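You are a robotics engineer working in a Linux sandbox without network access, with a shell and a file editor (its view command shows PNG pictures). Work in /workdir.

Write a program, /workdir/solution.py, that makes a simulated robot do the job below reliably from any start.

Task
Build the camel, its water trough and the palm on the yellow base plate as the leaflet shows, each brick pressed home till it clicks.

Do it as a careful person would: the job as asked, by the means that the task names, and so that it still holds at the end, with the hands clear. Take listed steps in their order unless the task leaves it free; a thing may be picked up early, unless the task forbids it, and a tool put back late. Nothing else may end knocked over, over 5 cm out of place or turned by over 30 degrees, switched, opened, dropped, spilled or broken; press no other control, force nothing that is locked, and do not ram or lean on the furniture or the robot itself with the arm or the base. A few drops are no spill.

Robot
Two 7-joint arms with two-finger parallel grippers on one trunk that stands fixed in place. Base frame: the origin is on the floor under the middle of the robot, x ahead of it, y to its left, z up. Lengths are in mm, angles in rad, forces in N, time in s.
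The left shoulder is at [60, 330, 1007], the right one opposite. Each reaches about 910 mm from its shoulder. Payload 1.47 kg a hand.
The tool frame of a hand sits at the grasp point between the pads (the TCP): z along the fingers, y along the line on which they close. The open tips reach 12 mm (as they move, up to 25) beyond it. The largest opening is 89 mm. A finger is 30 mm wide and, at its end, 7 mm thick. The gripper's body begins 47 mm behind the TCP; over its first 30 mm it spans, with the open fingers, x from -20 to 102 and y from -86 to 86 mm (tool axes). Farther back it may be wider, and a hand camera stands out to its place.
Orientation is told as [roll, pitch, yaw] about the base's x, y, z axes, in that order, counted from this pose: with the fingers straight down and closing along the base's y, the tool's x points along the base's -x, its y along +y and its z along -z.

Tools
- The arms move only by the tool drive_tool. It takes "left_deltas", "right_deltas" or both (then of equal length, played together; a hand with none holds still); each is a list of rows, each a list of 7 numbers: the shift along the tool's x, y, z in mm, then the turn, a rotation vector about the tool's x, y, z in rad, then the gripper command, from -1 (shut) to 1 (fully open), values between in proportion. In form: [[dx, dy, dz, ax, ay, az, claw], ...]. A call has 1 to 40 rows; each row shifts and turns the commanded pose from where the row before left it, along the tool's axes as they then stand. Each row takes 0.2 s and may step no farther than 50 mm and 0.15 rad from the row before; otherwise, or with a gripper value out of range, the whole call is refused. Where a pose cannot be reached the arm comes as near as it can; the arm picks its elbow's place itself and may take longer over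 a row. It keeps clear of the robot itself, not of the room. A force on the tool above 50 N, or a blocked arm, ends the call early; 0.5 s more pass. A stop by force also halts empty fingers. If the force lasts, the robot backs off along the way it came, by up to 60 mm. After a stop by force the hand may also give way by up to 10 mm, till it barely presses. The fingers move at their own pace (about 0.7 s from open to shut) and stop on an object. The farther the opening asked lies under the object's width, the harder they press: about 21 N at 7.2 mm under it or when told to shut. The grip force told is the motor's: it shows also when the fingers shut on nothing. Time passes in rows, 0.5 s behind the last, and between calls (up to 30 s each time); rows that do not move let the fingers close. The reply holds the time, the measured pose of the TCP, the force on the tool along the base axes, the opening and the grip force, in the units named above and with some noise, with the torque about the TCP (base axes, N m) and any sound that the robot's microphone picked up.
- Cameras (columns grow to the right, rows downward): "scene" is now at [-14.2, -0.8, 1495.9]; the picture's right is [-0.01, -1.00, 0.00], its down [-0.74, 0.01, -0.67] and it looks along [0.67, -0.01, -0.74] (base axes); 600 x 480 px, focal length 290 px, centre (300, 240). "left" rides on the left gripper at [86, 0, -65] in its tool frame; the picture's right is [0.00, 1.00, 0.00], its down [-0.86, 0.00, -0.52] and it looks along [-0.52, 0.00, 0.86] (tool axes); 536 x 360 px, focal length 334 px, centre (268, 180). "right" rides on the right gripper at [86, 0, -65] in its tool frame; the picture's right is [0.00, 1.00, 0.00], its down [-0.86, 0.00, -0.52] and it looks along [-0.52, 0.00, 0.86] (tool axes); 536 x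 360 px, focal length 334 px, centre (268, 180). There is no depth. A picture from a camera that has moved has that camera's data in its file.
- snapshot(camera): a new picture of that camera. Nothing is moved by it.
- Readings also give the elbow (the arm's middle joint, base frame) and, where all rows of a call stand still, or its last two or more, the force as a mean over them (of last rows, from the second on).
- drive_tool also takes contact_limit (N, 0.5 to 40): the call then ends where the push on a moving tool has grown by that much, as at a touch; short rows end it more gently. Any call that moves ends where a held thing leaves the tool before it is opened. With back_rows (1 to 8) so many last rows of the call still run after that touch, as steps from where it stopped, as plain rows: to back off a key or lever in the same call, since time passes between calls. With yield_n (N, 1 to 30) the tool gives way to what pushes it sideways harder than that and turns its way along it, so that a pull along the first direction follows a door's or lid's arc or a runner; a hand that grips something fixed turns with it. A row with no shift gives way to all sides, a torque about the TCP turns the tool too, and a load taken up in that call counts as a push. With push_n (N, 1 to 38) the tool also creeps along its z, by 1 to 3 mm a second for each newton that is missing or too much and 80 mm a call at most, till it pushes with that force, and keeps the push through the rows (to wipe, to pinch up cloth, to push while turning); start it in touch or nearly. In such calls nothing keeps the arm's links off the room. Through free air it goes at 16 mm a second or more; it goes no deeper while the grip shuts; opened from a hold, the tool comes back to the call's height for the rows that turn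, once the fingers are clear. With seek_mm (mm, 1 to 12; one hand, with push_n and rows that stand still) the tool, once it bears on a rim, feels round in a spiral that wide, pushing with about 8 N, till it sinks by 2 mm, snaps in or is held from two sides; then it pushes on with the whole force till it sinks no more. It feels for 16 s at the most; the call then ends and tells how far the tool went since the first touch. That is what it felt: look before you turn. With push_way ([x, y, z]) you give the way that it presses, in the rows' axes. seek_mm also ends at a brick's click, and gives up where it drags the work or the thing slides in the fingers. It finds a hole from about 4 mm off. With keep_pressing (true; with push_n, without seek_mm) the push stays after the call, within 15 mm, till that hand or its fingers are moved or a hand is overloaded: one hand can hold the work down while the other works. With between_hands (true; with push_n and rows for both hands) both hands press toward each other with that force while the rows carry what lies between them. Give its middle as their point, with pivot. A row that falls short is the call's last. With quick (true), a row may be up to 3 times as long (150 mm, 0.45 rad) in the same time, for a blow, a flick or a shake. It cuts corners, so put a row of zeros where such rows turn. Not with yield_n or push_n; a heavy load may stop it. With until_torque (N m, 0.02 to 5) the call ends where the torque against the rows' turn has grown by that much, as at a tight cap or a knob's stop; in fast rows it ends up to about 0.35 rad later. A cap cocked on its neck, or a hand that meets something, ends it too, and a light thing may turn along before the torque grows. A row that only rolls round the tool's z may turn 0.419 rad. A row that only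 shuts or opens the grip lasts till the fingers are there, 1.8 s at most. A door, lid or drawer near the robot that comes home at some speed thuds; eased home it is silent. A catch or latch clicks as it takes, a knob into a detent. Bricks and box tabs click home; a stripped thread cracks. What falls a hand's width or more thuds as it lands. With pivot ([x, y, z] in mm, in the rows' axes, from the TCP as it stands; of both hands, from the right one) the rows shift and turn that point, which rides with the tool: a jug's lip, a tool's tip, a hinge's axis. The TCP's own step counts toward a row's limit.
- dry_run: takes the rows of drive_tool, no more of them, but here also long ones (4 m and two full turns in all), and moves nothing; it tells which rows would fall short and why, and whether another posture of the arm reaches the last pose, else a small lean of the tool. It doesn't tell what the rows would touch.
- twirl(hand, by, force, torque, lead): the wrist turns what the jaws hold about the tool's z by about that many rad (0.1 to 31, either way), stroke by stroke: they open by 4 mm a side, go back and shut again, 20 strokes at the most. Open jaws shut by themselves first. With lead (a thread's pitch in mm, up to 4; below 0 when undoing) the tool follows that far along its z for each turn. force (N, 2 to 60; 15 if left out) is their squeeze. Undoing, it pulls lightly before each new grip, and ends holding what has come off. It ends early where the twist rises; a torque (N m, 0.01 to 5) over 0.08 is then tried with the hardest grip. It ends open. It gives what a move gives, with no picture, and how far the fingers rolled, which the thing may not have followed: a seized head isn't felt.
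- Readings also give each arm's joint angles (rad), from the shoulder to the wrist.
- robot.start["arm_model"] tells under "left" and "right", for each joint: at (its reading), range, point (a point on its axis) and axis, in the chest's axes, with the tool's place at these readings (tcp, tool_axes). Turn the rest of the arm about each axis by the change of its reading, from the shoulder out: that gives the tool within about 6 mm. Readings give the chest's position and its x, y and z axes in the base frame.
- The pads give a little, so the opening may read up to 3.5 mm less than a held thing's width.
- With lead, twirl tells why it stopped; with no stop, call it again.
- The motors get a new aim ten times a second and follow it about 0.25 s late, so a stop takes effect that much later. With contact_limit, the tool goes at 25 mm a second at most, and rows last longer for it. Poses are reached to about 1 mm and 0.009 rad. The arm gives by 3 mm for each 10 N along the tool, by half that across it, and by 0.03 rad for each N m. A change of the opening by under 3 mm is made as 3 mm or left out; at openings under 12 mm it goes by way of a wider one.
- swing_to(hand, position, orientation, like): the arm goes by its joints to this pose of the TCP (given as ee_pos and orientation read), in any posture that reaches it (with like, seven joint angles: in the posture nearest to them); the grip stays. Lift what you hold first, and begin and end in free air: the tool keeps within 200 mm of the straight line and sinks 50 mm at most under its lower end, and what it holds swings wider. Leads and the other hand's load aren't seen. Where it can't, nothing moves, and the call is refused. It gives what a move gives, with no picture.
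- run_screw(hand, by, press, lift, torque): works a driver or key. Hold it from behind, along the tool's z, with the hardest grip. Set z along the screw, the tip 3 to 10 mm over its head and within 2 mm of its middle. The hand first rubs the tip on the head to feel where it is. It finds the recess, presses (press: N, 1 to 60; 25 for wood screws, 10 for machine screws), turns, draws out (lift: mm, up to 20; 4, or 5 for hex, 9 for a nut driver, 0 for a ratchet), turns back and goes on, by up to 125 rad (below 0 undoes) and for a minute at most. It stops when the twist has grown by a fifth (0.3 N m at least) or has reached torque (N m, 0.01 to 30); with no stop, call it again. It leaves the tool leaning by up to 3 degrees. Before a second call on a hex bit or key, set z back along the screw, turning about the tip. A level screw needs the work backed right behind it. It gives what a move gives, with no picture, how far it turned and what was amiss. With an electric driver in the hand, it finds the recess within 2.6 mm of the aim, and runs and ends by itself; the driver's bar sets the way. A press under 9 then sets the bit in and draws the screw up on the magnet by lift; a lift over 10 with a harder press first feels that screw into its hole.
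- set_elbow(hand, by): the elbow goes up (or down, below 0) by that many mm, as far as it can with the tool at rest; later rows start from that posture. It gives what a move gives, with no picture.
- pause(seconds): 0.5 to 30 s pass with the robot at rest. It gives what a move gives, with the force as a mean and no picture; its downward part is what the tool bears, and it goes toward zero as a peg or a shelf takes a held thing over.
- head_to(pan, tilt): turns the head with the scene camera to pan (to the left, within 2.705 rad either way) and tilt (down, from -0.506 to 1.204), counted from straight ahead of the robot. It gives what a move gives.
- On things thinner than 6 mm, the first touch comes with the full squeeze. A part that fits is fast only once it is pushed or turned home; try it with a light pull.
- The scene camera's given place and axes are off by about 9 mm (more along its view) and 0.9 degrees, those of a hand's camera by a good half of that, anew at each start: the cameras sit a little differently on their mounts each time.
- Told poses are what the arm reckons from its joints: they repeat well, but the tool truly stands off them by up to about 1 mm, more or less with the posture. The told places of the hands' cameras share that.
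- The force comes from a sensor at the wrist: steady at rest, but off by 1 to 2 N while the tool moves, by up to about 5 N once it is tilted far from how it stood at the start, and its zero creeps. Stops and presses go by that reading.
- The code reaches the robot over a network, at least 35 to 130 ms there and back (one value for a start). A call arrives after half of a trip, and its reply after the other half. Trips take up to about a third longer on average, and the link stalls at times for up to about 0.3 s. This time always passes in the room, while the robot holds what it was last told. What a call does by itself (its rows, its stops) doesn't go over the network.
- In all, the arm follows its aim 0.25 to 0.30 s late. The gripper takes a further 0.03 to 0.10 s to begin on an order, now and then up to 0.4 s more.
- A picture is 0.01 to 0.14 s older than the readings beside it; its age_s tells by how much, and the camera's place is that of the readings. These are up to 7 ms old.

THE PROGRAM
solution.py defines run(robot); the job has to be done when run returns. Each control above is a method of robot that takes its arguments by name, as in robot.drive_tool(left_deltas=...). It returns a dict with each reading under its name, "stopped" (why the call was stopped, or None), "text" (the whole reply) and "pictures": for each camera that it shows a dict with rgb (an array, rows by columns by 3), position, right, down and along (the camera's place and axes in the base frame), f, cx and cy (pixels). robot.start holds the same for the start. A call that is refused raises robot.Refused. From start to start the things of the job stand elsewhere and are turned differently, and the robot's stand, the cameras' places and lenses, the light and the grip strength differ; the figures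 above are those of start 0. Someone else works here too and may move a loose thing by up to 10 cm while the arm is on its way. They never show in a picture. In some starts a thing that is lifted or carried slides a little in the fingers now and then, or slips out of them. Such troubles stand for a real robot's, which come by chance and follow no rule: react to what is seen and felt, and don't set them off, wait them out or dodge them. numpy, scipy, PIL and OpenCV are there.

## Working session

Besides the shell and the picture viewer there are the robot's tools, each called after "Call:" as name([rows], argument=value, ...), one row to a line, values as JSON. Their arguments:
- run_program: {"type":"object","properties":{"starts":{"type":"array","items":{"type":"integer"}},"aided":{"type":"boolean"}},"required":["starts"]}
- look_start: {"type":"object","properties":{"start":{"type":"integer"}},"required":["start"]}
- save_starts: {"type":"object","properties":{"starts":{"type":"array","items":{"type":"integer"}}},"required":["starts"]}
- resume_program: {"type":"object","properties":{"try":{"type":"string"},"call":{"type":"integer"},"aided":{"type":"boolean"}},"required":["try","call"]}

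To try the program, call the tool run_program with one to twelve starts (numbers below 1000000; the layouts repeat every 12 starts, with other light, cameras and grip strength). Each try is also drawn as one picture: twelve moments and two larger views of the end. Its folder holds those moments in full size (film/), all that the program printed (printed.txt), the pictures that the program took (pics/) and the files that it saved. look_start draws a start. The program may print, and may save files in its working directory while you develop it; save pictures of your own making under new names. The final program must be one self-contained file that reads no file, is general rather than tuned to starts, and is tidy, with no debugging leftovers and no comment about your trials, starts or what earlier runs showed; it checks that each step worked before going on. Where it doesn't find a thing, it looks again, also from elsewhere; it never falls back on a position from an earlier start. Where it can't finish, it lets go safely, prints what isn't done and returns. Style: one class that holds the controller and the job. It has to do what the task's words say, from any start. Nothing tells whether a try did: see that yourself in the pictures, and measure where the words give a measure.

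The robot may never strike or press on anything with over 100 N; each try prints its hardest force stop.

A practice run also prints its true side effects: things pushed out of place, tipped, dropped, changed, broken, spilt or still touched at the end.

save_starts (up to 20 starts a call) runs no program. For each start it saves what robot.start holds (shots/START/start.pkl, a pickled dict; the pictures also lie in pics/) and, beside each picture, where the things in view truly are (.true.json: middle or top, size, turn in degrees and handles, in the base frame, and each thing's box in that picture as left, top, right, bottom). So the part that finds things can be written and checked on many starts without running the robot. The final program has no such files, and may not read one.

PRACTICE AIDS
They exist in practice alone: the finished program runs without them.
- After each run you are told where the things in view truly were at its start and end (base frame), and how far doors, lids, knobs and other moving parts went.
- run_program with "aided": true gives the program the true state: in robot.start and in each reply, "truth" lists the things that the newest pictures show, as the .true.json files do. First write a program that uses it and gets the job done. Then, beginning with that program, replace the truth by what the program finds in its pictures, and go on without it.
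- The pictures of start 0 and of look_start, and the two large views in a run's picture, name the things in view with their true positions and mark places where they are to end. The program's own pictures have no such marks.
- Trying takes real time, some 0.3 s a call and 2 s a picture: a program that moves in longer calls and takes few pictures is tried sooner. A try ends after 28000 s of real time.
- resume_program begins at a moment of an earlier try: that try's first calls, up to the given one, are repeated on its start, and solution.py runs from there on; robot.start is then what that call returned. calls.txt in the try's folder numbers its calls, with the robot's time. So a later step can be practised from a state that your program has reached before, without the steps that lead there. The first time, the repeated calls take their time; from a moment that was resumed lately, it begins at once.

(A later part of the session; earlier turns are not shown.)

```bash
cd /workdir && ls && cat a_vis.py
```

```text
a_vis.py
b_core.py
base.py
ctl0.py
dv.py
e1.py
e2.py
e3.py
e4.py
e5.py
e6.py
m0.py
mont.py
pics
pp.sh
runs
sh.py
shots
solution.py
start0
t1.py
t2.py
t2b.py
t3.py
t4.py
t5.py
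t6.py
t7.py
t8.py
tmp
vis.py
"""Builds the brick camel, its water trough and the palm on the yellow base plate.

Everything is found by fitting edge models of the parts to camera pictures. Lengths are in mm,
poses are 4x4 matrices in the base frame unless said otherwise.
"""
from itertools import product
from types import SimpleNamespace

import cv2
import numpy as np
from numpy.linalg import inv, norm
from scipy.optimize import least_squares
from scipy.spatial import ConvexHull
from scipy.spatial.transform import Rotation

PITCH, HEIGHT, PLATE_HEIGHT, LIP = 16.0, 19.2, 6.4, 4.8
STUD_HEIGHT, STUD_RADIUS, HOLE_RADIUS, PLAY = 4.2, 4.7, 2.9, 0.2
EDGE, HOLE, RIM, FOOT = range(4)
SAME, UP = np.eye(4), np.array([0.0, 0.0, 1.0])


# ---------------------------------------------------------------- geometry

def frame(position=(0, 0, 0), turn=(0, 0, 0)):
    """A pose from a position and a rotation vector."""
    pose = np.eye(4)
    pose[:3, :3] = Rotation.from_rotvec(np.array(turn, float)).as_matrix()
    pose[:3, 3] = position
    return pose


def flat(x, y, z, yaw=0.0):
    c, s = np.cos(yaw), np.sin(yaw)
    return np.array([[c, -s, 0, x], [s, c, 0, y], [0, 0, 1, z], [0, 0, 0, 1.0]])


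def raised(pose, height):
    return flat(0, 0, height) @ pose


def apply(pose, points):
    return np.asarray(points) @ pose[:3, :3].T + pose[:3, 3]


def turn_of(pose):
    return Rotation.from_matrix(pose[:3, :3]).as_rotvec()


def yaw_of(pose):
    return np.arctan2(pose[1, 0], pose[0, 0])


def wrapped(angle):
    return (angle + np.pi) % (2 * np.pi) - np.pi


def apart(one, other):
    """The level distance between two poses."""
    return norm(one[:2, 3] - other[:2, 3])


def prism(outline, half_width, studs=(), marks=()):
    """The model of an x-z outline drawn out along y, with its studs and marks (start, end, face)."""
    outline, studs = np.array(outline, float), np.reshape(studs, (-1, 3))
    sides = np.roll(outline, -1, 0) - outline
    normals = np.c_[sides[:, 1], np.zeros(len(sides)), -sides[:, 0]] / norm(sides, axis=1, keepdims=True)
    rings = [np.insert(outline, 1, y, axis=1) for y in (-half_width, half_width)]
    flanks = np.array([[0, -1.0, 0], [0, 1.0, 0]])
    lines = [(np.array(start), np.array(end), normals[face], normals[face]) for start, end, face in marks]
    for i in range(len(outline)):
        lines.append((rings[0][i], rings[1][i], normals[i - 1], normals[i]))
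        lines += [(ring[i], ring[(i + 1) % len(ring)], normals[i], flank) for ring, flank in zip(rings, flanks)]
    rows = []
    for start, end, one, other in lines:
        length = norm(end - start)
        along = (end - start) / length
        rows += [np.r_[start + along * s, along, one, other, EDGE]
                 for s in np.linspace(1.2, length - 1.2, max(2, int(length / 2)))]
    for stud, angle in product(studs, np.arange(12) * np.pi / 6):
        out = np.array([np.cos(angle), np.sin(angle), 0])
        along = np.cross(UP, out)
        rows += [np.r_[stud + out * HOLE_RADIUS + UP * STUD_HEIGHT, along, UP, UP, HOLE],
                 np.r_[stud + out * STUD_RADIUS + UP * (STUD_HEIGHT - 0.3), along, UP, UP, RIM],
                 np.r_[stud + out * STUD_RADIUS, along, out, out, FOOT]]
    rows = np.array(rows)
    planes = np.vstack([np.c_[normals, (normals * rings[0]).sum(1)], np.c_[flanks, [half_width] * 2]])
    outer = np.vstack(rings + [rows[rows[:, 12] == RIM, :3] + 0.3 * UP])
    outer = outer[ConvexHull(outer).vertices]
    bounds = np.c_[planes[:, :3], (outer @ planes[:, :3].T).max(0)]
    return SimpleNamespace(corners=np.vstack(rings), outer=outer, planes=planes, bounds=bounds, studs=studs,
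                           half=np.array([outline[:, 0].max(), half_width]), points=rows[:, :3],
                           tangents=rows[:, 3:6], one=rows[:, 6:9], other=rows[:, 9:12], kinds=rows[:, 12])


def brick_model(along, across, height=HEIGHT, sloped=False):
    """A brick with its origin in the middle of its underside; a slope falls towards +x."""
    a = along * PITCH / 2 - PLAY
    outline = [(-a, 0), (a, 0), (a, height), (-a, height)]
    if sloped:
        outline[2:3] = [(a, LIP), (PITCH - a - PLAY, height)]
    studs = [((i + 0.5 - along / 2) * PITCH, (j + 0.5 - across / 2) * PITCH, height)
             for i in range(1 if sloped else along) for j in range(across)]
    return prism(outline, across * PITCH / 2 - PLAY, studs)


def leaflet_model():
    """The leaflet's tent with the panel lines on its front; the origin is mid-front on the table."""
    up = np.array([np.sin(np.pi / 6), 0, np.cos(np.pi / 6)])
    lines = [(202, s, -202, s) for s in (11, 98, 184, 271)] + [(y, 11, y, 271) for y in (202, 101, -202)]
    lines += [(0, 98, 0, 271), (-101, 98, -101, 271), (-50, 11, -50, 98)]
    marks = [(up * s + (0, y, 0), up * t + (0, v, 0), 2) for y, s, v, t in lines]
    return prism([(0, 0), (606 * up[0], 0), 303 * up[::2]], 210, marks=marks)


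MODELS = {"plate": brick_model(14, 4, PLATE_HEIGHT), "2x2": brick_model(2, 2), "2x4": brick_model(4, 2),
          "2x8": brick_model(8, 2), "2x2 sloped": brick_model(2, 2, sloped=True),
          "2x3 sloped": brick_model(3, 2, sloped=True), "leaflet": leaflet_model()}


def behind_hull(points, eye, planes):
    """Which points a convex body (rows: outward normal, distance) hides from the eye."""
    start = points @ planes[:, :3].T - planes[:, 3] + 0.05
    rate = (eye - points) @ planes[:, :3].T
    with np.errstate(divide="ignore", invalid="ignore"):
        crossing = -start / rate
    enter = np.where(rate < 0, crossing, 0).max(1)
    leave = np.where(rate >= 0, crossing, 1).min(1)
    return leave > np.maximum(enter, 0)


def behind_part(points, eye, shape, margin):
    """Which points (in the part's frame) its body or studs hide from the eye."""
    model = MODELS[shape]
    hidden = behind_hull(points, eye, model.planes + [0, 0, 0, margin])
    if not len(model.studs):
        return hidden
    ray = eye - points
    levels = model.studs[0, 2] + np.array([0, STUD_HEIGHT - 0.5])
    with np.errstate(divide="ignore", invalid="ignore"):
        span = np.sort(np.clip((levels - points[:, 2:]) / ray[:, 2:], 0, 1))
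    offset = model.studs[None, :, :2] - points[:, None, :2]
    nearest = (offset * ray[:, None, :2]).sum(2) / ((ray[:, :2] ** 2).sum(1, keepdims=True) + 1e-9)
    nearest = np.clip(nearest, span[:, :1], span[:, 1:])
    gap = norm(offset - nearest[..., None] * ray[:, None, :2], axis=2).min(1)
    return hidden | ((gap < STUD_RADIUS - 0.1 + margin) & (span[:, 1] > span[:, 0]))


# ---------------------------------------------------------------- pictures

def make_view(picture, mount=SAME):
    """A picture with its camera pose, its field of edge directions and a mask of usable pixels."""
    axes = np.stack([picture["right"], picture["down"], picture["along"]], 1)
    camera = frame(picture["position"], Rotation.from_matrix(axes).as_rotvec()) @ mount
    rgb = picture["rgb"].astype(np.float32)
    smooth = cv2.GaussianBlur(np.sqrt(rgb + 8) * 16, (0, 0), 0.7)
    gx, gy = (cv2.Sobel(smooth, -1, i, 1 - i, scale=1 / 8) for i in (1, 0))
    xx, yy, xy = (cv2.GaussianBlur(t.mean(2), (0, 0), 0.6) for t in (gx * gx, gy * gy, gx * gy))
    unclipped = (xx + yy)[rgb.min(2) <= max(249, np.percentile(rgb.min(2), 10))]
    floor = np.clip(3 * np.sqrt(np.percentile(unclipped, 40)), 1.5, 4.5)
    free = np.zeros(rgb.shape[:2], np.uint8)
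    free[3:-3, 3:-3] = 1
    return SimpleNamespace(rgb=rgb, light=cv2.GaussianBlur((rgb / 255) ** 2, (0, 0), 0.7), floor=floor,
                           field=np.dstack([xx - yy, 2 * xy]) / (xx + yy + floor ** 2)[..., None], free=free,
                           camera=camera, f=picture["f"], centre=np.array([picture["cx"], picture["cy"]]) - 0.5)


def project(view, points, camera=None):
    local = apply(inv(view.camera if camera is None else camera), points)
    return local[..., :2] / np.maximum(local[..., 2:], 1e-3) * view.f + view.centre


def ground(view, pixels, height):
    """Where the rays through the pixels meet a level plane."""
    rays = np.insert((np.asarray(pixels) - view.centre) / view.f, 2, 1, axis=-1) @ view.camera[:3, :3].T
    return view.camera[:3, 3] + rays * (height - view.camera[2, 3]) / np.minimum(rays[..., 2:], -1e-3)


def sample(image, pixels):
    pixels = np.asarray(pixels, np.float32)
    if not pixels.size:
        return np.zeros(pixels.shape[:-1] + image.shape[2:])
    grid = pixels.reshape(-1, pixels.shape[-2], 2)
    values = cv2.remap(image, grid, None, cv2.INTER_LINEAR, borderMode=cv2.BORDER_REPLICATE)
    return values.reshape(pixels.shape[:-1] + image.shape[2:])


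def disc(radius):
    size = 2 * int(round(radius)) + 1
    return cv2.getStructuringElement(cv2.MORPH_ELLIPSE, (size, size))


def shadow(view, points):
    """The pixels that the hull of the points covers."""
    local = apply(inv(view.camera), points)
    front, back = local[local[:, 2] > 5], local[local[:, 2] <= 5]
    mask = np.zeros(view.free.shape, np.uint8)
    if len(front):
        cuts = [p + (q - p) * (p[2] - 5) / (p[2] - q[2]) for p, q in product(front, back)]
        pixels = project(view, np.vstack([front, *cuts]), SAME)
        cv2.fillConvexPoly(mask, cv2.convexHull(np.round(pixels).astype(np.int32)), 1)
    return mask > 0


def silhouette(view, shape, place):
    return shadow(view, apply(place, MODELS[shape].outer))


def visible_edges(view, parts, pose, screens=(), kinds=(EDGE, HOLE, RIM, FOOT)):
    """The edge samples of an assembly (a list of shape, place) that the view can show, in its frame."""
    eye = inv(pose) @ view.camera
    found = []
    for shape, place in parts:
        model = MODELS[shape]
        ray = apply(inv(place), eye[:3, 3]) - model.points
        ray /= norm(ray, axis=1, keepdims=True)
        facing = np.maximum((ray * model.one).sum(1), (ray * model.other).sum(1))
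        keep = (facing > np.where(model.kinds == FOOT, 0.2, 0.05)) & np.isin(model.kinds, kinds)
        found.append(np.c_[apply(place, model.points), model.tangents @ place[:3, :3].T, model.kinds][keep])
    found = np.vstack(found)
    found = found[sample(view.free, project(view, found[:, :3], eye)) > 0]
    blockers = [(*part, 0.0) for part in parts] + [(shape, inv(pose) @ place, 1.0) for shape, place in screens]
    for shape, place, margin in blockers:
        back = inv(place)
        found = found[~behind_part(apply(back, found[:, :3]), apply(back, eye[:3, 3]), shape, margin)]
    return SimpleNamespace(points=found[:, :3], tangents=found[:, 3:6], kinds=found[:, 6])


def edge_pixels(view, edges, eye):
    """The pixels of edge samples and their normals (outward for stud rings)."""
    pixels = project(view, edges.points, eye)
    along = project(view, edges.points + 0.1 * edges.tangents, eye) - pixels
    along /= norm(along, axis=1, keepdims=True) + 1e-9
    return pixels, np.c_[-along[:, 1], along[:, 0]]


def support(field, pixels, normals):
    """How well the picture agrees with each edge sample: 1 is a clear edge of the same direction."""
    doubled = np.c_[normals[:, 0] ** 2 - normals[:, 1] ** 2, 2 * normals[:, 0] * normals[:, 1]]
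    return (sample(field, pixels) * doubled).sum(-1)


def nearest_edges(view, pixels, normals, kinds, reach):
    """For each sample the offset of the best picture edge along its normal, and its weight."""
    steps = np.arange(-2 * reach - 1.5, 2 * reach + 1.6, 0.5)
    profile = sample(view.light, pixels[:, None] + steps[None, :, None] * normals[:, None])
    change = (profile[:, 2:] - profile[:, :-2]) * 64 / (profile.mean((1, 2), keepdims=True) + 0.004) ** 0.75
    strength = np.where(kinds[:, None] == HOLE, np.maximum(change.mean(2), 0), np.sqrt((change ** 2).mean(2)))
    before, here, after = strength[:, :-2], strength[:, 1:-1], strength[:, 2:]
    steps = steps[2:-2]
    merit = np.sqrt(here) * np.exp(-0.5 * (steps / reach) ** 2) * ((here > before) & (here >= after))
    pick = np.arange(len(pixels)), merit.argmax(1)
    bend = np.minimum(before[pick] - 2 * here[pick] + after[pick], -1e-6)
    offsets = steps[pick[1]] + 0.25 * np.clip((before[pick] - after[pick]) / bend, -1, 1)
    return offsets, here[pick] ** 2 / (here[pick] ** 2 + (2 * view.floor) ** 2) * (merit[pick] > 0)


def refine(view, parts, pose, spread, screens=(), reaches=(3, 3, 2, 2, 1.5, 1.2, 1.2)):
    """The assembly's pose after an edge fit; spread is its freedom along and about its own axes."""
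    edges = visible_edges(view, parts, pose, screens, (EDGE, HOLE))
    if len(edges.points) < 10:
        return pose
    freedoms = np.diag(np.array(spread, float))[np.array(spread) > 0]
    values, unit = np.zeros(len(freedoms)), np.eye(len(freedoms))

    def moved(by):
        return pose @ frame(*np.split(by @ freedoms, 2))

    for reach in reaches:
        pixels, normals = edge_pixels(view, edges, inv(moved(values)) @ view.camera)
        offsets, weights = nearest_edges(view, pixels, normals, edges.kinds, reach)
        nudged = [project(view, apply(moved(values + 1e-3 * way), edges.points)) for way in unit]
        slopes = np.stack([((other - pixels) * normals).sum(1) * 1e3 for other in nudged], 1)
        step = np.zeros(len(values))
        for _ in range(5):
            trust = weights / (1 + ((offsets - slopes @ step) / (0.4 * reach)) ** 2)
            step = np.linalg.solve(slopes.T @ (slopes * trust[:, None]) + unit, slopes.T @ (trust * offsets) - values)
        values = values + step
    return moved(values)


def agreement(view, parts, pose, screens=()):
    """The support of all visible edge samples of an assembly at a pose."""
    edges = visible_edges(view, parts, pose, screens)
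    return support(view.field, *edge_pixels(view, edges, inv(pose) @ view.camera))


def quality(view, parts, pose, screens=()):
    """The mean edge support: about 0.7 where the assembly is, under 0.3 where it isn't."""
    values = agreement(view, parts, pose, screens)
    return values.mean() if len(values) >= 20 else 0.0


def search(view, parts, starts, radius, screens=(), coarse=1.5):
    """The best pose near one of the start poses, shifted in its own x-y plane on a grid of coarse pixels."""
    step = coarse * norm(view.camera[:3, 3] - starts[0][:3, 3]) / view.f
    field = cv2.GaussianBlur(view.field, (0, 0), 0.6 * coarse)
    line = np.arange(-int(radius / step), int(radius / step) + 1) * step
    shifts = np.array([(x, y, 0) for x in line for y in line])
    best, top = starts[0], -1.0
    for start in starts:
        edges = visible_edges(view, parts, start, screens)
        if len(edges.points) < 20:
            continue
        some = np.random.default_rng(0).permutation(len(edges.points))[:400]
        edges = SimpleNamespace(points=edges.points[some], tangents=edges.tangents[some])
        eye = inv(start) @ view.camera
        normals = edge_pixels(view, edges, eye)[1]
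        scores = support(field, project(view, edges.points + shifts[:, None], eye), normals).mean(1)
        if scores.max() > top:
            best, top = start @ frame(shifts[scores.argmax()]), scores.max()
    return best


def turned(pose, degrees):
    return [pose @ flat(0, 0, 0, np.radians(angle)) for angle in degrees]


def locate(view, parts, starts, radius, screens=(), coarse=1.5):
    """Search and refine the pose of an assembly that rests on the table; gives the pose and its quality."""
    pose = search(view, parts, starts, radius, screens, coarse)
    pose = refine(view, parts, pose, (3, 3, 0, 0, 0, 0.08), screens)
    return pose, quality(view, parts, pose, screens)


def count_studs(view, parts, pose, screens=()):
    """Studs repeat, so a fit may be whole studs off: shift it until most edges agree."""
    for _ in range(4):
        poses = [pose @ flat(x * PITCH, y * PITCH, 0) for x, y in ((0, 0), (1, 0), (-1, 0), (0, 1), (0, -1))]
        best = np.argmax([(agreement(view, parts, other, screens) - 0.3).sum() for other in poses])
        pose = poses[best]
        if best == 0:
            break
    return pose


def balanced(view, mask):
    """The picture's light as a share of that of the bare table, which fills most of the mask."""
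    light = view.light[mask]
    return view.light / np.median(light[light.min(1) >= np.median(light.min(1))], 0)


def coloured(light):
    return (light.min(-1) < 0.72 * light.max(-1)) | (light.max(-1) < 0.1)


def hue(light):
    """For warm colours: 0 is red, 0.2 orange or brown, 0.5 yellow. Shade and glare don't change it."""
    return (light[..., 1] - light[..., 2]) / np.maximum(light[..., 0] - light[..., 2], 1e-3)


def yellow(light):
    return (light[..., 2] < 0.4 * light[..., 1]) & (light[..., 0] > light[..., 1]) & (hue(light) > 0.38)


def colour_of(light):
    """The name of the colour of a brick's pixels."""
    tinted = light[coloured(light)]
    if len(tinted) < 0.3 * len(light):
        return "white"
    chroma = np.median(tinted - tinted.min(1, keepdims=True), 0)
    if chroma.argmax():
        return ("green", "blue")[chroma.argmax() - 1]
    if hue(chroma) > 0.38:
        return "yellow"
    if hue(chroma) < 0.08:
        return "red"
    return "orange" if np.percentile(np.ptp(tinted, axis=1), 75) > 0.3 else "brown"


def patches(view, mask, height, least):
    """The mask's connected patches of over so many square mm on a level plane, largest first.

    Each has its pixels, its area and a pose in its middle with x along its length.
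    """
    count, labels = cv2.connectedComponents(mask.astype(np.uint8))
    found = []
    for label in range(1, count):
        pixels = np.argwhere(labels == label)[:, ::-1]
        if len(pixels) > 20:
            spots = ground(view, pixels, height)
            areas = norm(np.cross(ground(view, pixels + (1, 0), height) - spots,
                                  ground(view, pixels + (0, 1), height) - spots), axis=1)
            middle, size, angle = cv2.minAreaRect(spots[:, :2].astype(np.float32))
            pose = flat(*middle, height, np.radians(angle + 90 * (size[1] > size[0])))
            found.append(SimpleNamespace(mask=labels == label, area=areas.sum(), pose=pose, length=max(size)))
    return sorted((patch for patch in found if patch.area > least), key=lambda patch: -patch.area)


def grown(mask, radius):
    return cv2.dilate(mask.astype(np.uint8), disc(radius)) > 0


def shrunk(mask, radius):
    return ~grown(~mask, radius)
```

```bash
cd /workdir && cat b_core.py
```

```text
def table_front(view, near):
    """The pose of the middle of the table's front edge (x away from the robot) and half its length."""
    x, y = np.meshgrid(np.arange(-450, 150, 4.0) + near[0, 3], np.arange(-900, 900, 4.0) + near[1, 3], indexing="ij")
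    top = SimpleNamespace(light=sample(view.light, project(view, np.dstack([x, y, np.full(x.shape, near[2, 3])]))))
    middle = np.hypot(x - near[0, 3], y - near[1, 3]) < 120
    light = balanced(top, middle)
    bare = grown(shrunk((light.min(2) > 0.6 * light.max(2)) & (light.max(2) > 0.3), 2), 2)
    labels = cv2.connectedComponents(bare.astype(np.uint8))[1]
    table = labels == np.bincount(labels[bare & middle]).argmax()
    x, y = x[table.argmax(0), 0][table.any(0)], y[0, table.any(0)]
    inner = abs(y - near[1, 3]) < 300
    line = least_squares(lambda p: x[inner] - np.polyval(p, y[inner]), (0, np.median(x[inner])), loss="cauchy").x
    left, right = np.percentile(y[abs(x - np.polyval(line, y)) < 25], (100, 0))
    middle = (left + right) / 2
    return flat(np.polyval(line, middle), middle, near[2, 3], -np.arctan(line[0])), (left - right) / 2


# ---------------------------------------------------------------- the hand and the job

HANDS = ("right", "left")
DOWN = frame(turn=(np.pi, 0, 0))  # fingers down, camera towards +x
WIDE = 88.7
TABLE_GUESS = 740.0  # only where the search begins: the height is measured by touch
PLATE, LEAFLET = [("plate", SAME)], [("leaflet", SAME)]

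# The leaflet's steps: colour, shape, middle along the plate (+ is the palm's end), level,
# quarter turns, and the place along the plate over which the brick is held and pressed.
STEPS = [SimpleNamespace(colour=colour, shape=shape, held_at=held_at, level=level,
                         place=flat(along, 0, PLATE_HEIGHT + level * HEIGHT, quarters * np.pi / 2))
         for colour, shape, along, level, quarters, held_at in (
             ("brown", "2x2", -80, 0, 0, -80), ("brown", "2x2", -16, 0, 0, -16), ("blue", "2x2", 48, 0, 0, 48),
             ("orange", "2x2", -80, 1, 0, -80), ("orange", "2x2", -16, 1, 0, -16),
             ("orange", "2x8", -32, 2, 0, -48),
             ("orange", "2x2 sloped", -80, 3, 2, -78), ("red", "2x2", -48, 3, 0, -48),
             ("orange", "2x2 sloped", -16, 3, 0, -18),
             ("white", "2x2", -48, 4, 0, -48), ("orange", "2x2", 16, 3, 0, 16),
             ("orange", "2x2", 16, 4, 0, 16), ("orange", "2x3 sloped", 24, 5, 0, 16),
             ("brown", "2x2", 96, 0, 0, 96), ("brown", "2x2", 96, 1, 0, 96),
             ("brown", "2x2", 96, 2, 0, 96), ("brown", "2x2", 96, 3, 0, 96),
             ("green", "2x4", 96, 4, 1, 96), ("green", "2x4", 96, 5, 0, 96), ("green", "2x2", 96, 6, 0, 96))]


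def symmetries(shape):
    """The turns that leave a part as it is."""
    return turned(SAME, {"2x2": (0, 90, 180, 270), "2x2 sloped": (0,), "2x3 sloped": (0,)}.get(shape, (0, 180)))


def tool(position, heading, lean=(0, 0)):
    """A hand's pose from the way its camera stands out and its lean (a level rotation vector)."""
    return frame(position, (*lean, 0)) @ flat(0, 0, 0, heading) @ DOWN


def tip(opening):
    """How far the fingertips reach beyond the grasp point."""
    return np.interp(opening, (0, 16, 32, 48, 64, 82.8, WIDE), (24.5, 25.1, 24.9, 23.3, 20.2, 14.7, 12.4))


def finger_points(opening, side):
    end = tip(opening)
    return np.array([(x, side * (opening / 2 + y), z)
                     for z, thick in ((end, 7.5), (end - 10, 9.5), (end - 20, 12), (end - 30, 19), (-47, 42))
                     for y in (0, thick) for x in np.linspace(-15, 15, 7)])


def hand_points(opening):
    """Points on the outside of the fingers, gripper, camera and wrist, in the tool's frame."""
    wide = max(opening / 2 + 42, 60)
    body = product((-20, 20), np.linspace(-wide, wide, 9), (-47, -77))
    camera = product(np.linspace(40, 102, 4), (-22, 0, 22), (-47, -90))
    wrist = [(r * np.cos(angle), 58 * np.sin(angle), z) for angle in np.arange(12) * np.pi / 6
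             for r, z in ((40, -80), (42, -115), (45, -150), (55, -190), (58, -230), (58, -270))]
    return np.vstack([finger_points(opening, 1), finger_points(opening, -1), *body, *camera, *wrist])


def width_in(hold, shape):
    """The width between the pads of a part that has this pose in the tool's frame."""
    return np.ptp(apply(hold, MODELS[shape].outer)[:, 1])


def name(brick):
    return f"{brick.colour} {brick.shape} brick"


class CamelBuilder:
    """Finds the plate and the bricks, brings the plate within reach of both hands and builds on it."""

    def __init__(self, robot):
        self.robot, self.reading = robot, robot.start
        self.aim = {hand: self.pose(hand) for hand in HANDS}  # the commanded poses
        self.opening = dict.fromkeys(HANDS, WIDE)
        self.mount = dict.fromkeys(HANDS, SAME)  # true camera poses in the told ones
        axes = np.array(robot.start["chest axes"])
        self.shoulder = {hand: robot.start["chest position"] + robot.start["arm_model"][hand]["point"][0] @ axes
                         for hand in HANDS}
        self.active = None  # the hand that is out over the table
        self.held = None  # what it holds: a part, with its pose in the tool's frame as "hold"
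        self.table, self.front, self.half_width = TABLE_GUESS, None, None
        self.plate = self.site = self.leaflet = None
        self.built = list(PLATE)  # shapes and their places on the plate
        self.loose = []  # bricks on the table: colour, shape, place

    # ------------------------------------------------------------ readings and rows

    def pose(self, hand):
        pose = frame(self.reading[hand + "_ee_pos"],
                     Rotation.from_euler("xyz", self.reading[hand + "_orientation"]).as_rotvec())
        return pose @ frame(turn=(0, np.pi, 0))

    def force(self, hand):
        return np.array(self.reading[hand + "_force"], float)

    def holding(self, hand):
        return abs(self.reading[hand + "_width"] + 1 - width_in(self.held.hold, self.held.shape)) < 4

    def drive(self, hand, poses, opening=None, **options):
        """Plays one commanded pose a row; gives the reason if the call was stopped."""
        if opening is not None:
            self.opening[hand] = opening
        claw = float(np.clip(2 * self.opening[hand] / WIDE - 1, -1, 1))
        for first in range(0, len(poses), 40):
            chain = [self.aim[hand]] + poses[first:first + 40]
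            steps = [inv(here) @ there for here, there in zip(chain, chain[1:])]
            rows = [[*step[:3, 3].tolist(), *turn_of(step).tolist(), claw] for step in steps]
            self.reading = self.robot.drive_tool(**{hand + "_deltas": rows}, **options)
            self.aim[hand] = self.pose(hand) if self.reading["stopped"] else chain[-1]
            if self.reading["stopped"]:
                return self.reading["stopped"]
        return None

    def set_opening(self, hand, opening):
        self.drive(hand, [self.aim[hand]] * 2, opening)

    def bearing(self, hand, pose):
        x, y, _ = pose[:3, 3] - self.shoulder[hand]
        return np.arctan2(y, x)

    def split(self, hand, pose, roll=0.0):
        """Position, heading and lean of a pose; of all like headings the one nearest to the wrist's roll."""
        axis = np.cross(-UP, pose[:3, 2])
        lean = axis[:2] * np.arctan2(norm(axis), -pose[2, 2]) / max(norm(axis), 1e-9)
        near = self.bearing(hand, pose) + roll
        return np.r_[pose[:3, 3], near + wrapped(yaw_of(frame(turn=(*-lean, 0)) @ pose) - near), lean]

    def here(self, hand):
        roll = self.reading[hand + "_joint angles"][6]
        return self.split(hand, self.aim[hand], roll if hand == "left" else -roll)

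    @staticmethod
    def leg(start, end, step=45.0):
        """Poses on the straight way between two split poses, the end included."""
        way = end - start
        count = int(max(norm(way[:3]) / step, (abs(way[3]) + norm(way[4:])) / 0.14)) + 1
        return [tool(v[:3], v[3], v[4:]) for v in np.linspace(start, end, count + 1)[1:]]

    def move(self, hand, goal, opening=None, step=45.0, **options):
        """A straight move that ends unloaded; gives the reason if it was stopped."""
        start = self.here(hand)
        end = self.split(hand, goal, start[3] - self.bearing(hand, goal))
        stopped = self.drive(hand, self.leg(start, end, step), opening, **options)
        self.aim[hand] = self.pose(hand)
        return stopped

    def withdraw(self, hand, height, opening=None):
        goal = raised(self.pose(hand), height)
        for _ in range(3):
            if not self.move(hand, goal, opening, step=15):
                break

    # ------------------------------------------------------------ reach and room

    def reaches(self, hand, pose):
        """Whether the arm reaches the pose without its wrist rolling to the stop."""
        wrist = pose[:3, 3] - 247 * pose[:3, 2] - self.shoulder[hand]
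        along = wrist @ pose[:3, 2]
        roll = self.split(hand, pose)[3] - self.bearing(hand, pose)
        return np.hypot(along, norm(wrist - along * pose[:3, 2]) - 76) < 644 and abs(roll) < np.pi - 0.45

    def model_parts(self):
        return [(shape, self.plate @ place) for shape, place in self.built]

    def screens(self, but=None):
        return [(brick.shape, brick.place) for brick in self.loose if brick is not but]

    @staticmethod
    def gap(points, shape, place):
        """The least distance from the points to a part; the leaflet gets a margin."""
        bounds = MODELS[shape].bounds
        distance = (apply(inv(place), points) @ bounds[:, :3].T - bounds[:, 3]).max(1).min()
        return distance - (8 if shape == "leaflet" else 0)

    def room(self, points, but=None):
        """The least distance from the points to the things on the table."""
        parts = self.screens(but) + [("leaflet", self.leaflet)] * (self.leaflet is not None)
        if self.plate is not None and not any(thing and thing.shape == "plate" for thing in (but, self.held)):
            parts += self.model_parts()
        return min([self.gap(points, *part) for part in parts], default=np.inf)

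    def on_table(self, points, margin):
        local = apply(inv(self.front), points)
        return (local[..., 0] > margin) & (local[..., 0] < 430) & (abs(local[..., 1]) < self.half_width - margin)

    def outline(self, hand, opening=None):
        """Points on the hand and on what it holds, in the tool's frame."""
        if self.held is None or hand != self.active:
            return hand_points(self.reading[hand + "_width"] if opening is None else opening)
        model = MODELS[self.held.shape]
        return np.vstack([hand_points(width_in(self.held.hold, self.held.shape)),
                          apply(self.held.hold, np.vstack([model.outer, model.points[model.kinds == EDGE][::3]]))])

    def route(self, hand, goal, opening):
        """The lowest way to the goal that keeps clear of everything: up, across and down."""
        start, end = self.here(hand), self.split(hand, goal)
        points = np.vstack([self.outline(hand), self.outline(hand, opening)])
        for back, lift in product((0, 70, 140), range(0, 220, 15)):
            first, last = start.copy(), end.copy()
            first[2], last[2] = np.maximum((start[2], end[2]), min(start[2], end[2]) + lift)
            corners = [start, first, last, end]
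            if back:
                corners[2:2] = [first - (back, 0, 0, 0, 0, 0), last - (back, 0, 0, 0, 0, 0)]
            across = [pose for one, other in zip(corners[1:-2], corners[2:-1]) for pose in self.leg(one, other, 14)]
            swept = np.vstack([apply(pose, points) for pose in across])
            if min(self.room(swept), swept[:, 2].min() - self.table) > 10:
                legs = [self.leg(one, other) for one, other in zip(corners, corners[1:]) if norm(other - one) > 1e-6]
                return [pose for leg in legs for pose in leg + leg[-1:]] or [goal]
        return None

    def travel(self, hand, goal, opening=None):
        """Takes the hand to the goal, with the other one out of the way; false if it loses what it holds."""
        if self.active not in (None, hand):
            self.park(self.active)
        self.active = hand
        for _ in range(4):
            poses = self.route(hand, goal, opening)
            if poses is None:
                return False
            stopped = self.drive(hand, poses, opening)
            self.aim[hand] = self.pose(hand)
            if self.held is not None and not self.holding(hand):
                return self.lose(hand)
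            miss = inv(goal) @ self.aim[hand]
            if not stopped and norm(miss[:3, 3]) < 6 and norm(turn_of(miss)) < 0.04:
                return True
        return False

    def park(self, hand):
        side = np.sign(self.shoulder[hand][1])
        self.active = hand
        self.travel(hand, tool(self.shoulder[hand] + (400, side * 190, -40), -np.pi / 2))
        self.active = None

    def lose(self, hand):
        print(f"The {hand} hand lost the {self.held.shape} part; looking for it.")
        self.held = None
        self.set_opening(hand, WIDE)
        return False

    # ------------------------------------------------------------ seeing

    def look(self, hand):
        view = make_view(self.robot.snapshot(camera=hand)["pictures"][hand], self.mount[hand])
        view.tool = self.pose(hand)
        for side in (1, -1):
            finger = apply(view.tool, finger_points(self.reading[hand + "_width"], side))
            view.free[grown(shadow(view, finger), 2)] = 0
        return view

    def overview(self, hand, spot, distance, headings=(-90, 90, 0, -45, 45, -135, 135, 180)):
        """Looks at a spot on the table from about that far, from the first side that the hand can get to."""
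        for heading, pitch in product(np.radians(headings), np.radians((0, 15, -15))):
            pose = flat(*spot[:2], self.table, heading) @ frame(turn=(0, -pitch, 0)) @ DOWN
            pose = pose @ flat(0.42 * distance - 86, 0, 65 - 0.91 * distance)
            opening = None if self.held else WIDE
            if self.reaches(hand, pose) and self.room(apply(pose, hand_points(WIDE))) > 15:
                if self.travel(hand, pose, opening):
                    return self.look(hand)
        return None

    def scan_scene(self):
        """The scene picture with a first guess of the plate in it."""
        for pan, tilt in ((0, 0.82), (0, 0.65), (0.4, 0.82), (-0.4, 0.82)):
            self.reading = self.robot.head_to(pan=pan, tilt=tilt)
            view = make_view(self.robot.snapshot(camera="scene")["pictures"]["scene"])
            spots = ground(view, np.indices(view.free.shape)[::-1].transpose(1, 2, 0), self.table)
            region = (abs(spots[..., 0] - 750) < 250) & (abs(spots[..., 1]) < 500)
            for patch in patches(view, grown(yellow(balanced(view, region)) & region, 1), self.table + 8, 5000):
                if 190 < patch.length < 260:
                    return view, raised(patch.pose, -8)
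        raise RuntimeError("the yellow base plate can't be seen")

    def fit_model(self, view, screens=()):
        """Fits the plate with what is built on it near its known pose; true if it is there."""
        screens = self.screens() + list(screens)
        pose = search(view, self.built, turned(self.plate, (0, -1.5, 1.5)), 7, screens, coarse=2)
        pose = refine(view, self.built, pose, (3, 3, 1, 0, 0, 0.03), screens)
        pose = count_studs(view, self.built, pose, screens)
        if quality(view, self.built, pose, screens) < 0.45:
            return False
        self.plate = pose
        return True

    def spot_model(self, view, heights=(0,)):
        """Finds the plate anywhere in a picture by its colour; true if it is there."""
        spots = ground(view, np.indices(view.free.shape)[::-1].transpose(1, 2, 0), self.table)
        usable = (view.free > 0) & self.on_table(spots, 0) & ~silhouette(view, "leaflet", self.leaflet)
        if not usable.any():
            return False
        fits = []
        for patch in patches(view, grown(yellow(balanced(view, usable)) & usable, 3), self.table + 8, 2000)[:2]:
            for height in heights:
                starts = turned(raised(patch.pose, height - 8), np.add.outer((0, 180), np.arange(-6, 7, 2)).ravel())
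                pose = search(view, self.built, starts, 24, coarse=2)
                pose = refine(view, self.built, pose, (3, 3, 3, 0, 0, 0.03))
                pose = refine(view, self.built, count_studs(view, self.built, pose), (3, 3, 3, 0, 0, 0.03))
                fits.append((quality(view, self.built, pose), pose))
        score, pose = max(fits, key=lambda fit: fit[0], default=(0, None))
        if score > 0.42:
            if len(self.built) == 1 and np.sin(yaw_of(pose)) > 0:
                pose = pose @ flat(0, 0, 0, np.pi)
            self.plate = pose
        return score > 0.42

    def find_model(self, hand):
        """Looks for the plate around its last known place."""
        for shift, headings in (((0, 0), (180, 0, -90, 90)), ((0, -110), (-90, 0)), ((0, 110), (90, 0))):
            view = self.overview(hand, self.plate[:2, 3] + shift, 380, headings)
            if view is not None and (self.fit_model(view) or self.spot_model(view)):
                return view
        raise RuntimeError("the base plate is lost")

    def calibrate(self, hand):
        """Finds how the hand's camera really sits, from views of the plate on all sides."""
        for _ in range(3):
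            view = self.overview(hand, self.plate[:2, 3], 340, (-90, 90, 0) if hand == "right" else (90, -90, 0))
            if view is not None and self.spot_model(view, (0, -12, 12)):
                views = self.views_round(hand, view)
                if len(views) >= 4 and self.solve_mount(hand, views) < 0.8:
                    return views
            self.mount[hand] = SAME
            self.park(hand)
            self.plate = self.scan_scene()[1]
        raise RuntimeError(f"the {hand} camera can't be calibrated on the plate")

    def views_round(self, hand, first):
        views = []
        bearing = self.bearing(hand, self.plate)
        centre = self.plate[:3, 3] + (-55 * np.cos(bearing), -55 * np.sin(bearing), 95)
        for roll in (None, *np.radians((-135, -45, 45, 135)) * (1 if hand == "right" else -1)):
            if roll is not None and not self.travel(hand, tool(centre, bearing + roll)):
                continue
            view = first if roll is None else self.look(hand)
            pose = search(view, PLATE, turned(self.plate, (-1, 0, 1)), 14, coarse=2)
            for _ in range(2):
                pose = count_studs(view, PLATE, refine(view, PLATE, pose, (4, 4, 4, 0.02, 0.02, 0.02)))
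            if quality(view, PLATE, pose) > 0.45:
                view.plate, view.told = inv(view.camera) @ pose, view.camera @ inv(self.mount[hand])
                views.append(view)
                self.solve_mount(hand, views)
        return views

    def solve_mount(self, hand, views):
        """Fits the camera's mount and the plate's pose to the views; gives the mean error left."""
        corners, start = MODELS["plate"].corners, flat(*self.plate[:2, 3], self.table, yaw_of(self.plate))

        def errors(v):
            plate, mount = start @ flat(v[6], v[7], 0, v[8]), frame(v[:3], v[3:6])
            misses = [(apply(view.told @ mount @ view.plate, corners) - apply(plate, corners)).ravel()
                      * (150 / norm(view.plate[:3, 3])) for view in views]
            return np.concatenate(misses + [v[:3] * 0.1, v[3:6] * 100])

        fit = least_squares(errors, np.zeros(9))
        self.mount[hand], self.plate = frame(fit.x[:3], fit.x[3:6]), start @ flat(fit.x[6], fit.x[7], 0, fit.x[8])
        for view in views:
            view.camera = view.told @ self.mount[hand]
        return abs(fit.fun).mean()

    def feel_table(self, hand, views):
        """Measures the table's height by touching the plate's studs."""
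        near = min((self.plate @ flat(x, 0, PLATE_HEIGHT + STUD_HEIGHT + tip(9)) for x in (-64, 64)),
                   key=lambda pose: norm(pose[:3, 3] - self.shoulder[hand]))
        for touch in (pose @ DOWN for pose in turned(near, (0, 180))):
            if self.reaches(hand, touch) and self.travel(hand, raised(touch, 30), 9):
                if self.move(hand, raised(touch, -25), step=2.5, contact_limit=3):
                    self.table += self.pose(hand)[2, 3] - touch[2, 3]
                    self.withdraw(hand, 30)
                    self.solve_mount(hand, views)
                    return
        raise RuntimeError("the plate can't be touched")

    def explore(self):
        """Finds the table, the plate and the leaflet, and calibrates both hands' cameras."""
        for hand in HANDS:
            self.park(hand)
        scene, self.plate = self.scan_scene()
        guess = self.plate
        self.front, self.half_width = table_front(scene, guess)
        self.leaflet = locate(scene, LEAFLET, turned(flat(guess[0, 3] + 180, guess[1, 3], self.table),
                                                     range(-33, 34, 3)), 220, coarse=2)[0]
        self.feel_table("right", self.calibrate("right"))
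        shift = flat(*(self.plate - guess)[:3, 3])
        self.front, self.leaflet = shift @ self.front, shift @ self.leaflet
        view = self.overview("right", self.leaflet[:2, 3] - (70, 0), 400, (180, 135, -90))
        if view is not None:
            pose, score = locate(view, LEAFLET, turned(self.leaflet, np.arange(-6, 6.1, 0.75)), 35, coarse=2)
            self.leaflet = pose if score > 0.45 else self.leaflet
            self.read_table(view)
        self.survey("right")
        self.calibrate("left")
        self.survey("left")

    def survey(self, hand, headings=None):
        """Looks over the hand's side of the table."""
        side = np.sign(self.shoulder[hand][1])
        for y in (130, 280, 430):
            view = self.overview(hand, apply(self.front, (165, side * y, 0)), 370,
                                 headings or (side * 90, -side * 90, 0))
            if view is not None:
                self.read_table(view)

    def read_table(self, view):
        """Brings the list of loose bricks up to date from a hand's picture."""
        scale = view.f / norm(ground(view, view.centre, self.table) - view.camera[:3, 3])
        spots = ground(view, np.indices(view.free.shape)[::-1].transpose(1, 2, 0), self.table)
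        fixed = self.model_parts() + [("leaflet", self.leaflet)]
        seen = (view.free > 0) & ~grown(np.any([silhouette(view, *part) for part in fixed], 0), 2 * scale)
        seen &= norm(spots - view.camera[:3, 3], axis=2) < 520
        unknown = seen & self.on_table(spots, 10)
        if unknown.sum() < 2000:
            return
        light = balanced(view, unknown)
        for brick in list(self.loose):
            mask = silhouette(view, brick.shape, brick.place)
            if self.in_view(view, seen, brick) > 0.8:
                pose = flat(*brick.place[:2, 3], self.table)
                parts, screens = [(brick.shape, inv(pose) @ brick.place)], self.screens(brick) + fixed
                pose, score = locate(view, parts, turned(pose, (0, -3, 3)), 4, screens)
                mask = silhouette(view, brick.shape, pose @ parts[0][1])
                if score < 0.42 or colour_of(light[mask & seen]) != brick.colour:
                    self.loose = [other for other in self.loose if other is not brick]
                    continue
                brick.place = pose @ parts[0][1]
            unknown &= ~grown(mask, 2.5 * scale)
        tinted = coloured(light)
        edgy = (norm(view.field, axis=2) > 0.5) & ~grown(tinted | ~unknown, 5 * scale)
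        for wanted in (tinted, shrunk(grown(edgy, 5 * scale), 5 * scale)):
            for _ in range(3):
                count = len(self.loose)
                for patch in patches(view, grown(shrunk(wanted & unknown, 3 * scale), 3 * scale), self.table + 12, 450):
                    brick = self.identify(view, light, seen, patch, fixed)
                    if brick is not None:
                        self.loose = [other for other in self.loose if apart(other.place, brick.place) > 20] + [brick]
                        unknown &= ~grown(silhouette(view, brick.shape, brick.place), 2.5 * scale)
                if len(self.loose) == count:
                    break

    @staticmethod
    def in_view(view, seen, brick):
        points = apply(brick.place, MODELS[brick.shape].points)
        return sample(seen.astype(np.uint8), project(view, points)).mean()

    def identify(self, view, light, seen, patch, fixed):
        """The brick that explains a patch of the picture best, if any does."""
        rim = grown(patch.mask, 3) & ~patch.mask
        if (rim & ~seen).sum() > 0.2 * rim.sum():
            return None
        colour = colour_of(light[patch.mask])
        centre, screens = raised(patch.pose, -12), self.screens() + fixed
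        screens = [(shape, place) for shape, place in screens if apart(place, centre) < 130]
        for merged in (False, True):
            fits = []
            for shape in {step.shape for step in STEPS if merged or step.colour == colour}:
                length, sweep = 2 * MODELS[shape].half[0], 360 // len(symmetries(shape))
                if patch.length < 0.8 * length or (not merged and patch.length > length + 40):
                    continue
                angles = range(-12, 13, 3) if length > 100 and not merged else range(0, sweep, 6)
                radius = patch.length / 2 if merged else 9
                pose, score = locate(view, [(shape, SAME)], turned(centre, angles), radius, screens, 2.5 if merged else 2)
                mask = silhouette(view, shape, pose) & seen
                if not mask.any():
                    continue
                brick = SimpleNamespace(colour=colour_of(light[mask]), shape=shape, place=pose)
                covered = (mask & patch.mask).sum()
                if (score > 0.42 and covered > 0.6 * mask.sum() and self.in_view(view, seen, brick) > 0.8
                        and (merged or covered > 0.7 * patch.mask.sum())
                        and any(name(step) == name(brick) for step in STEPS)):
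                    fits.append((score * np.sqrt(covered / (mask | patch.mask).sum()), brick))
            if fits:
                return max(fits, key=lambda fit: fit[0])[1]
        return None
```

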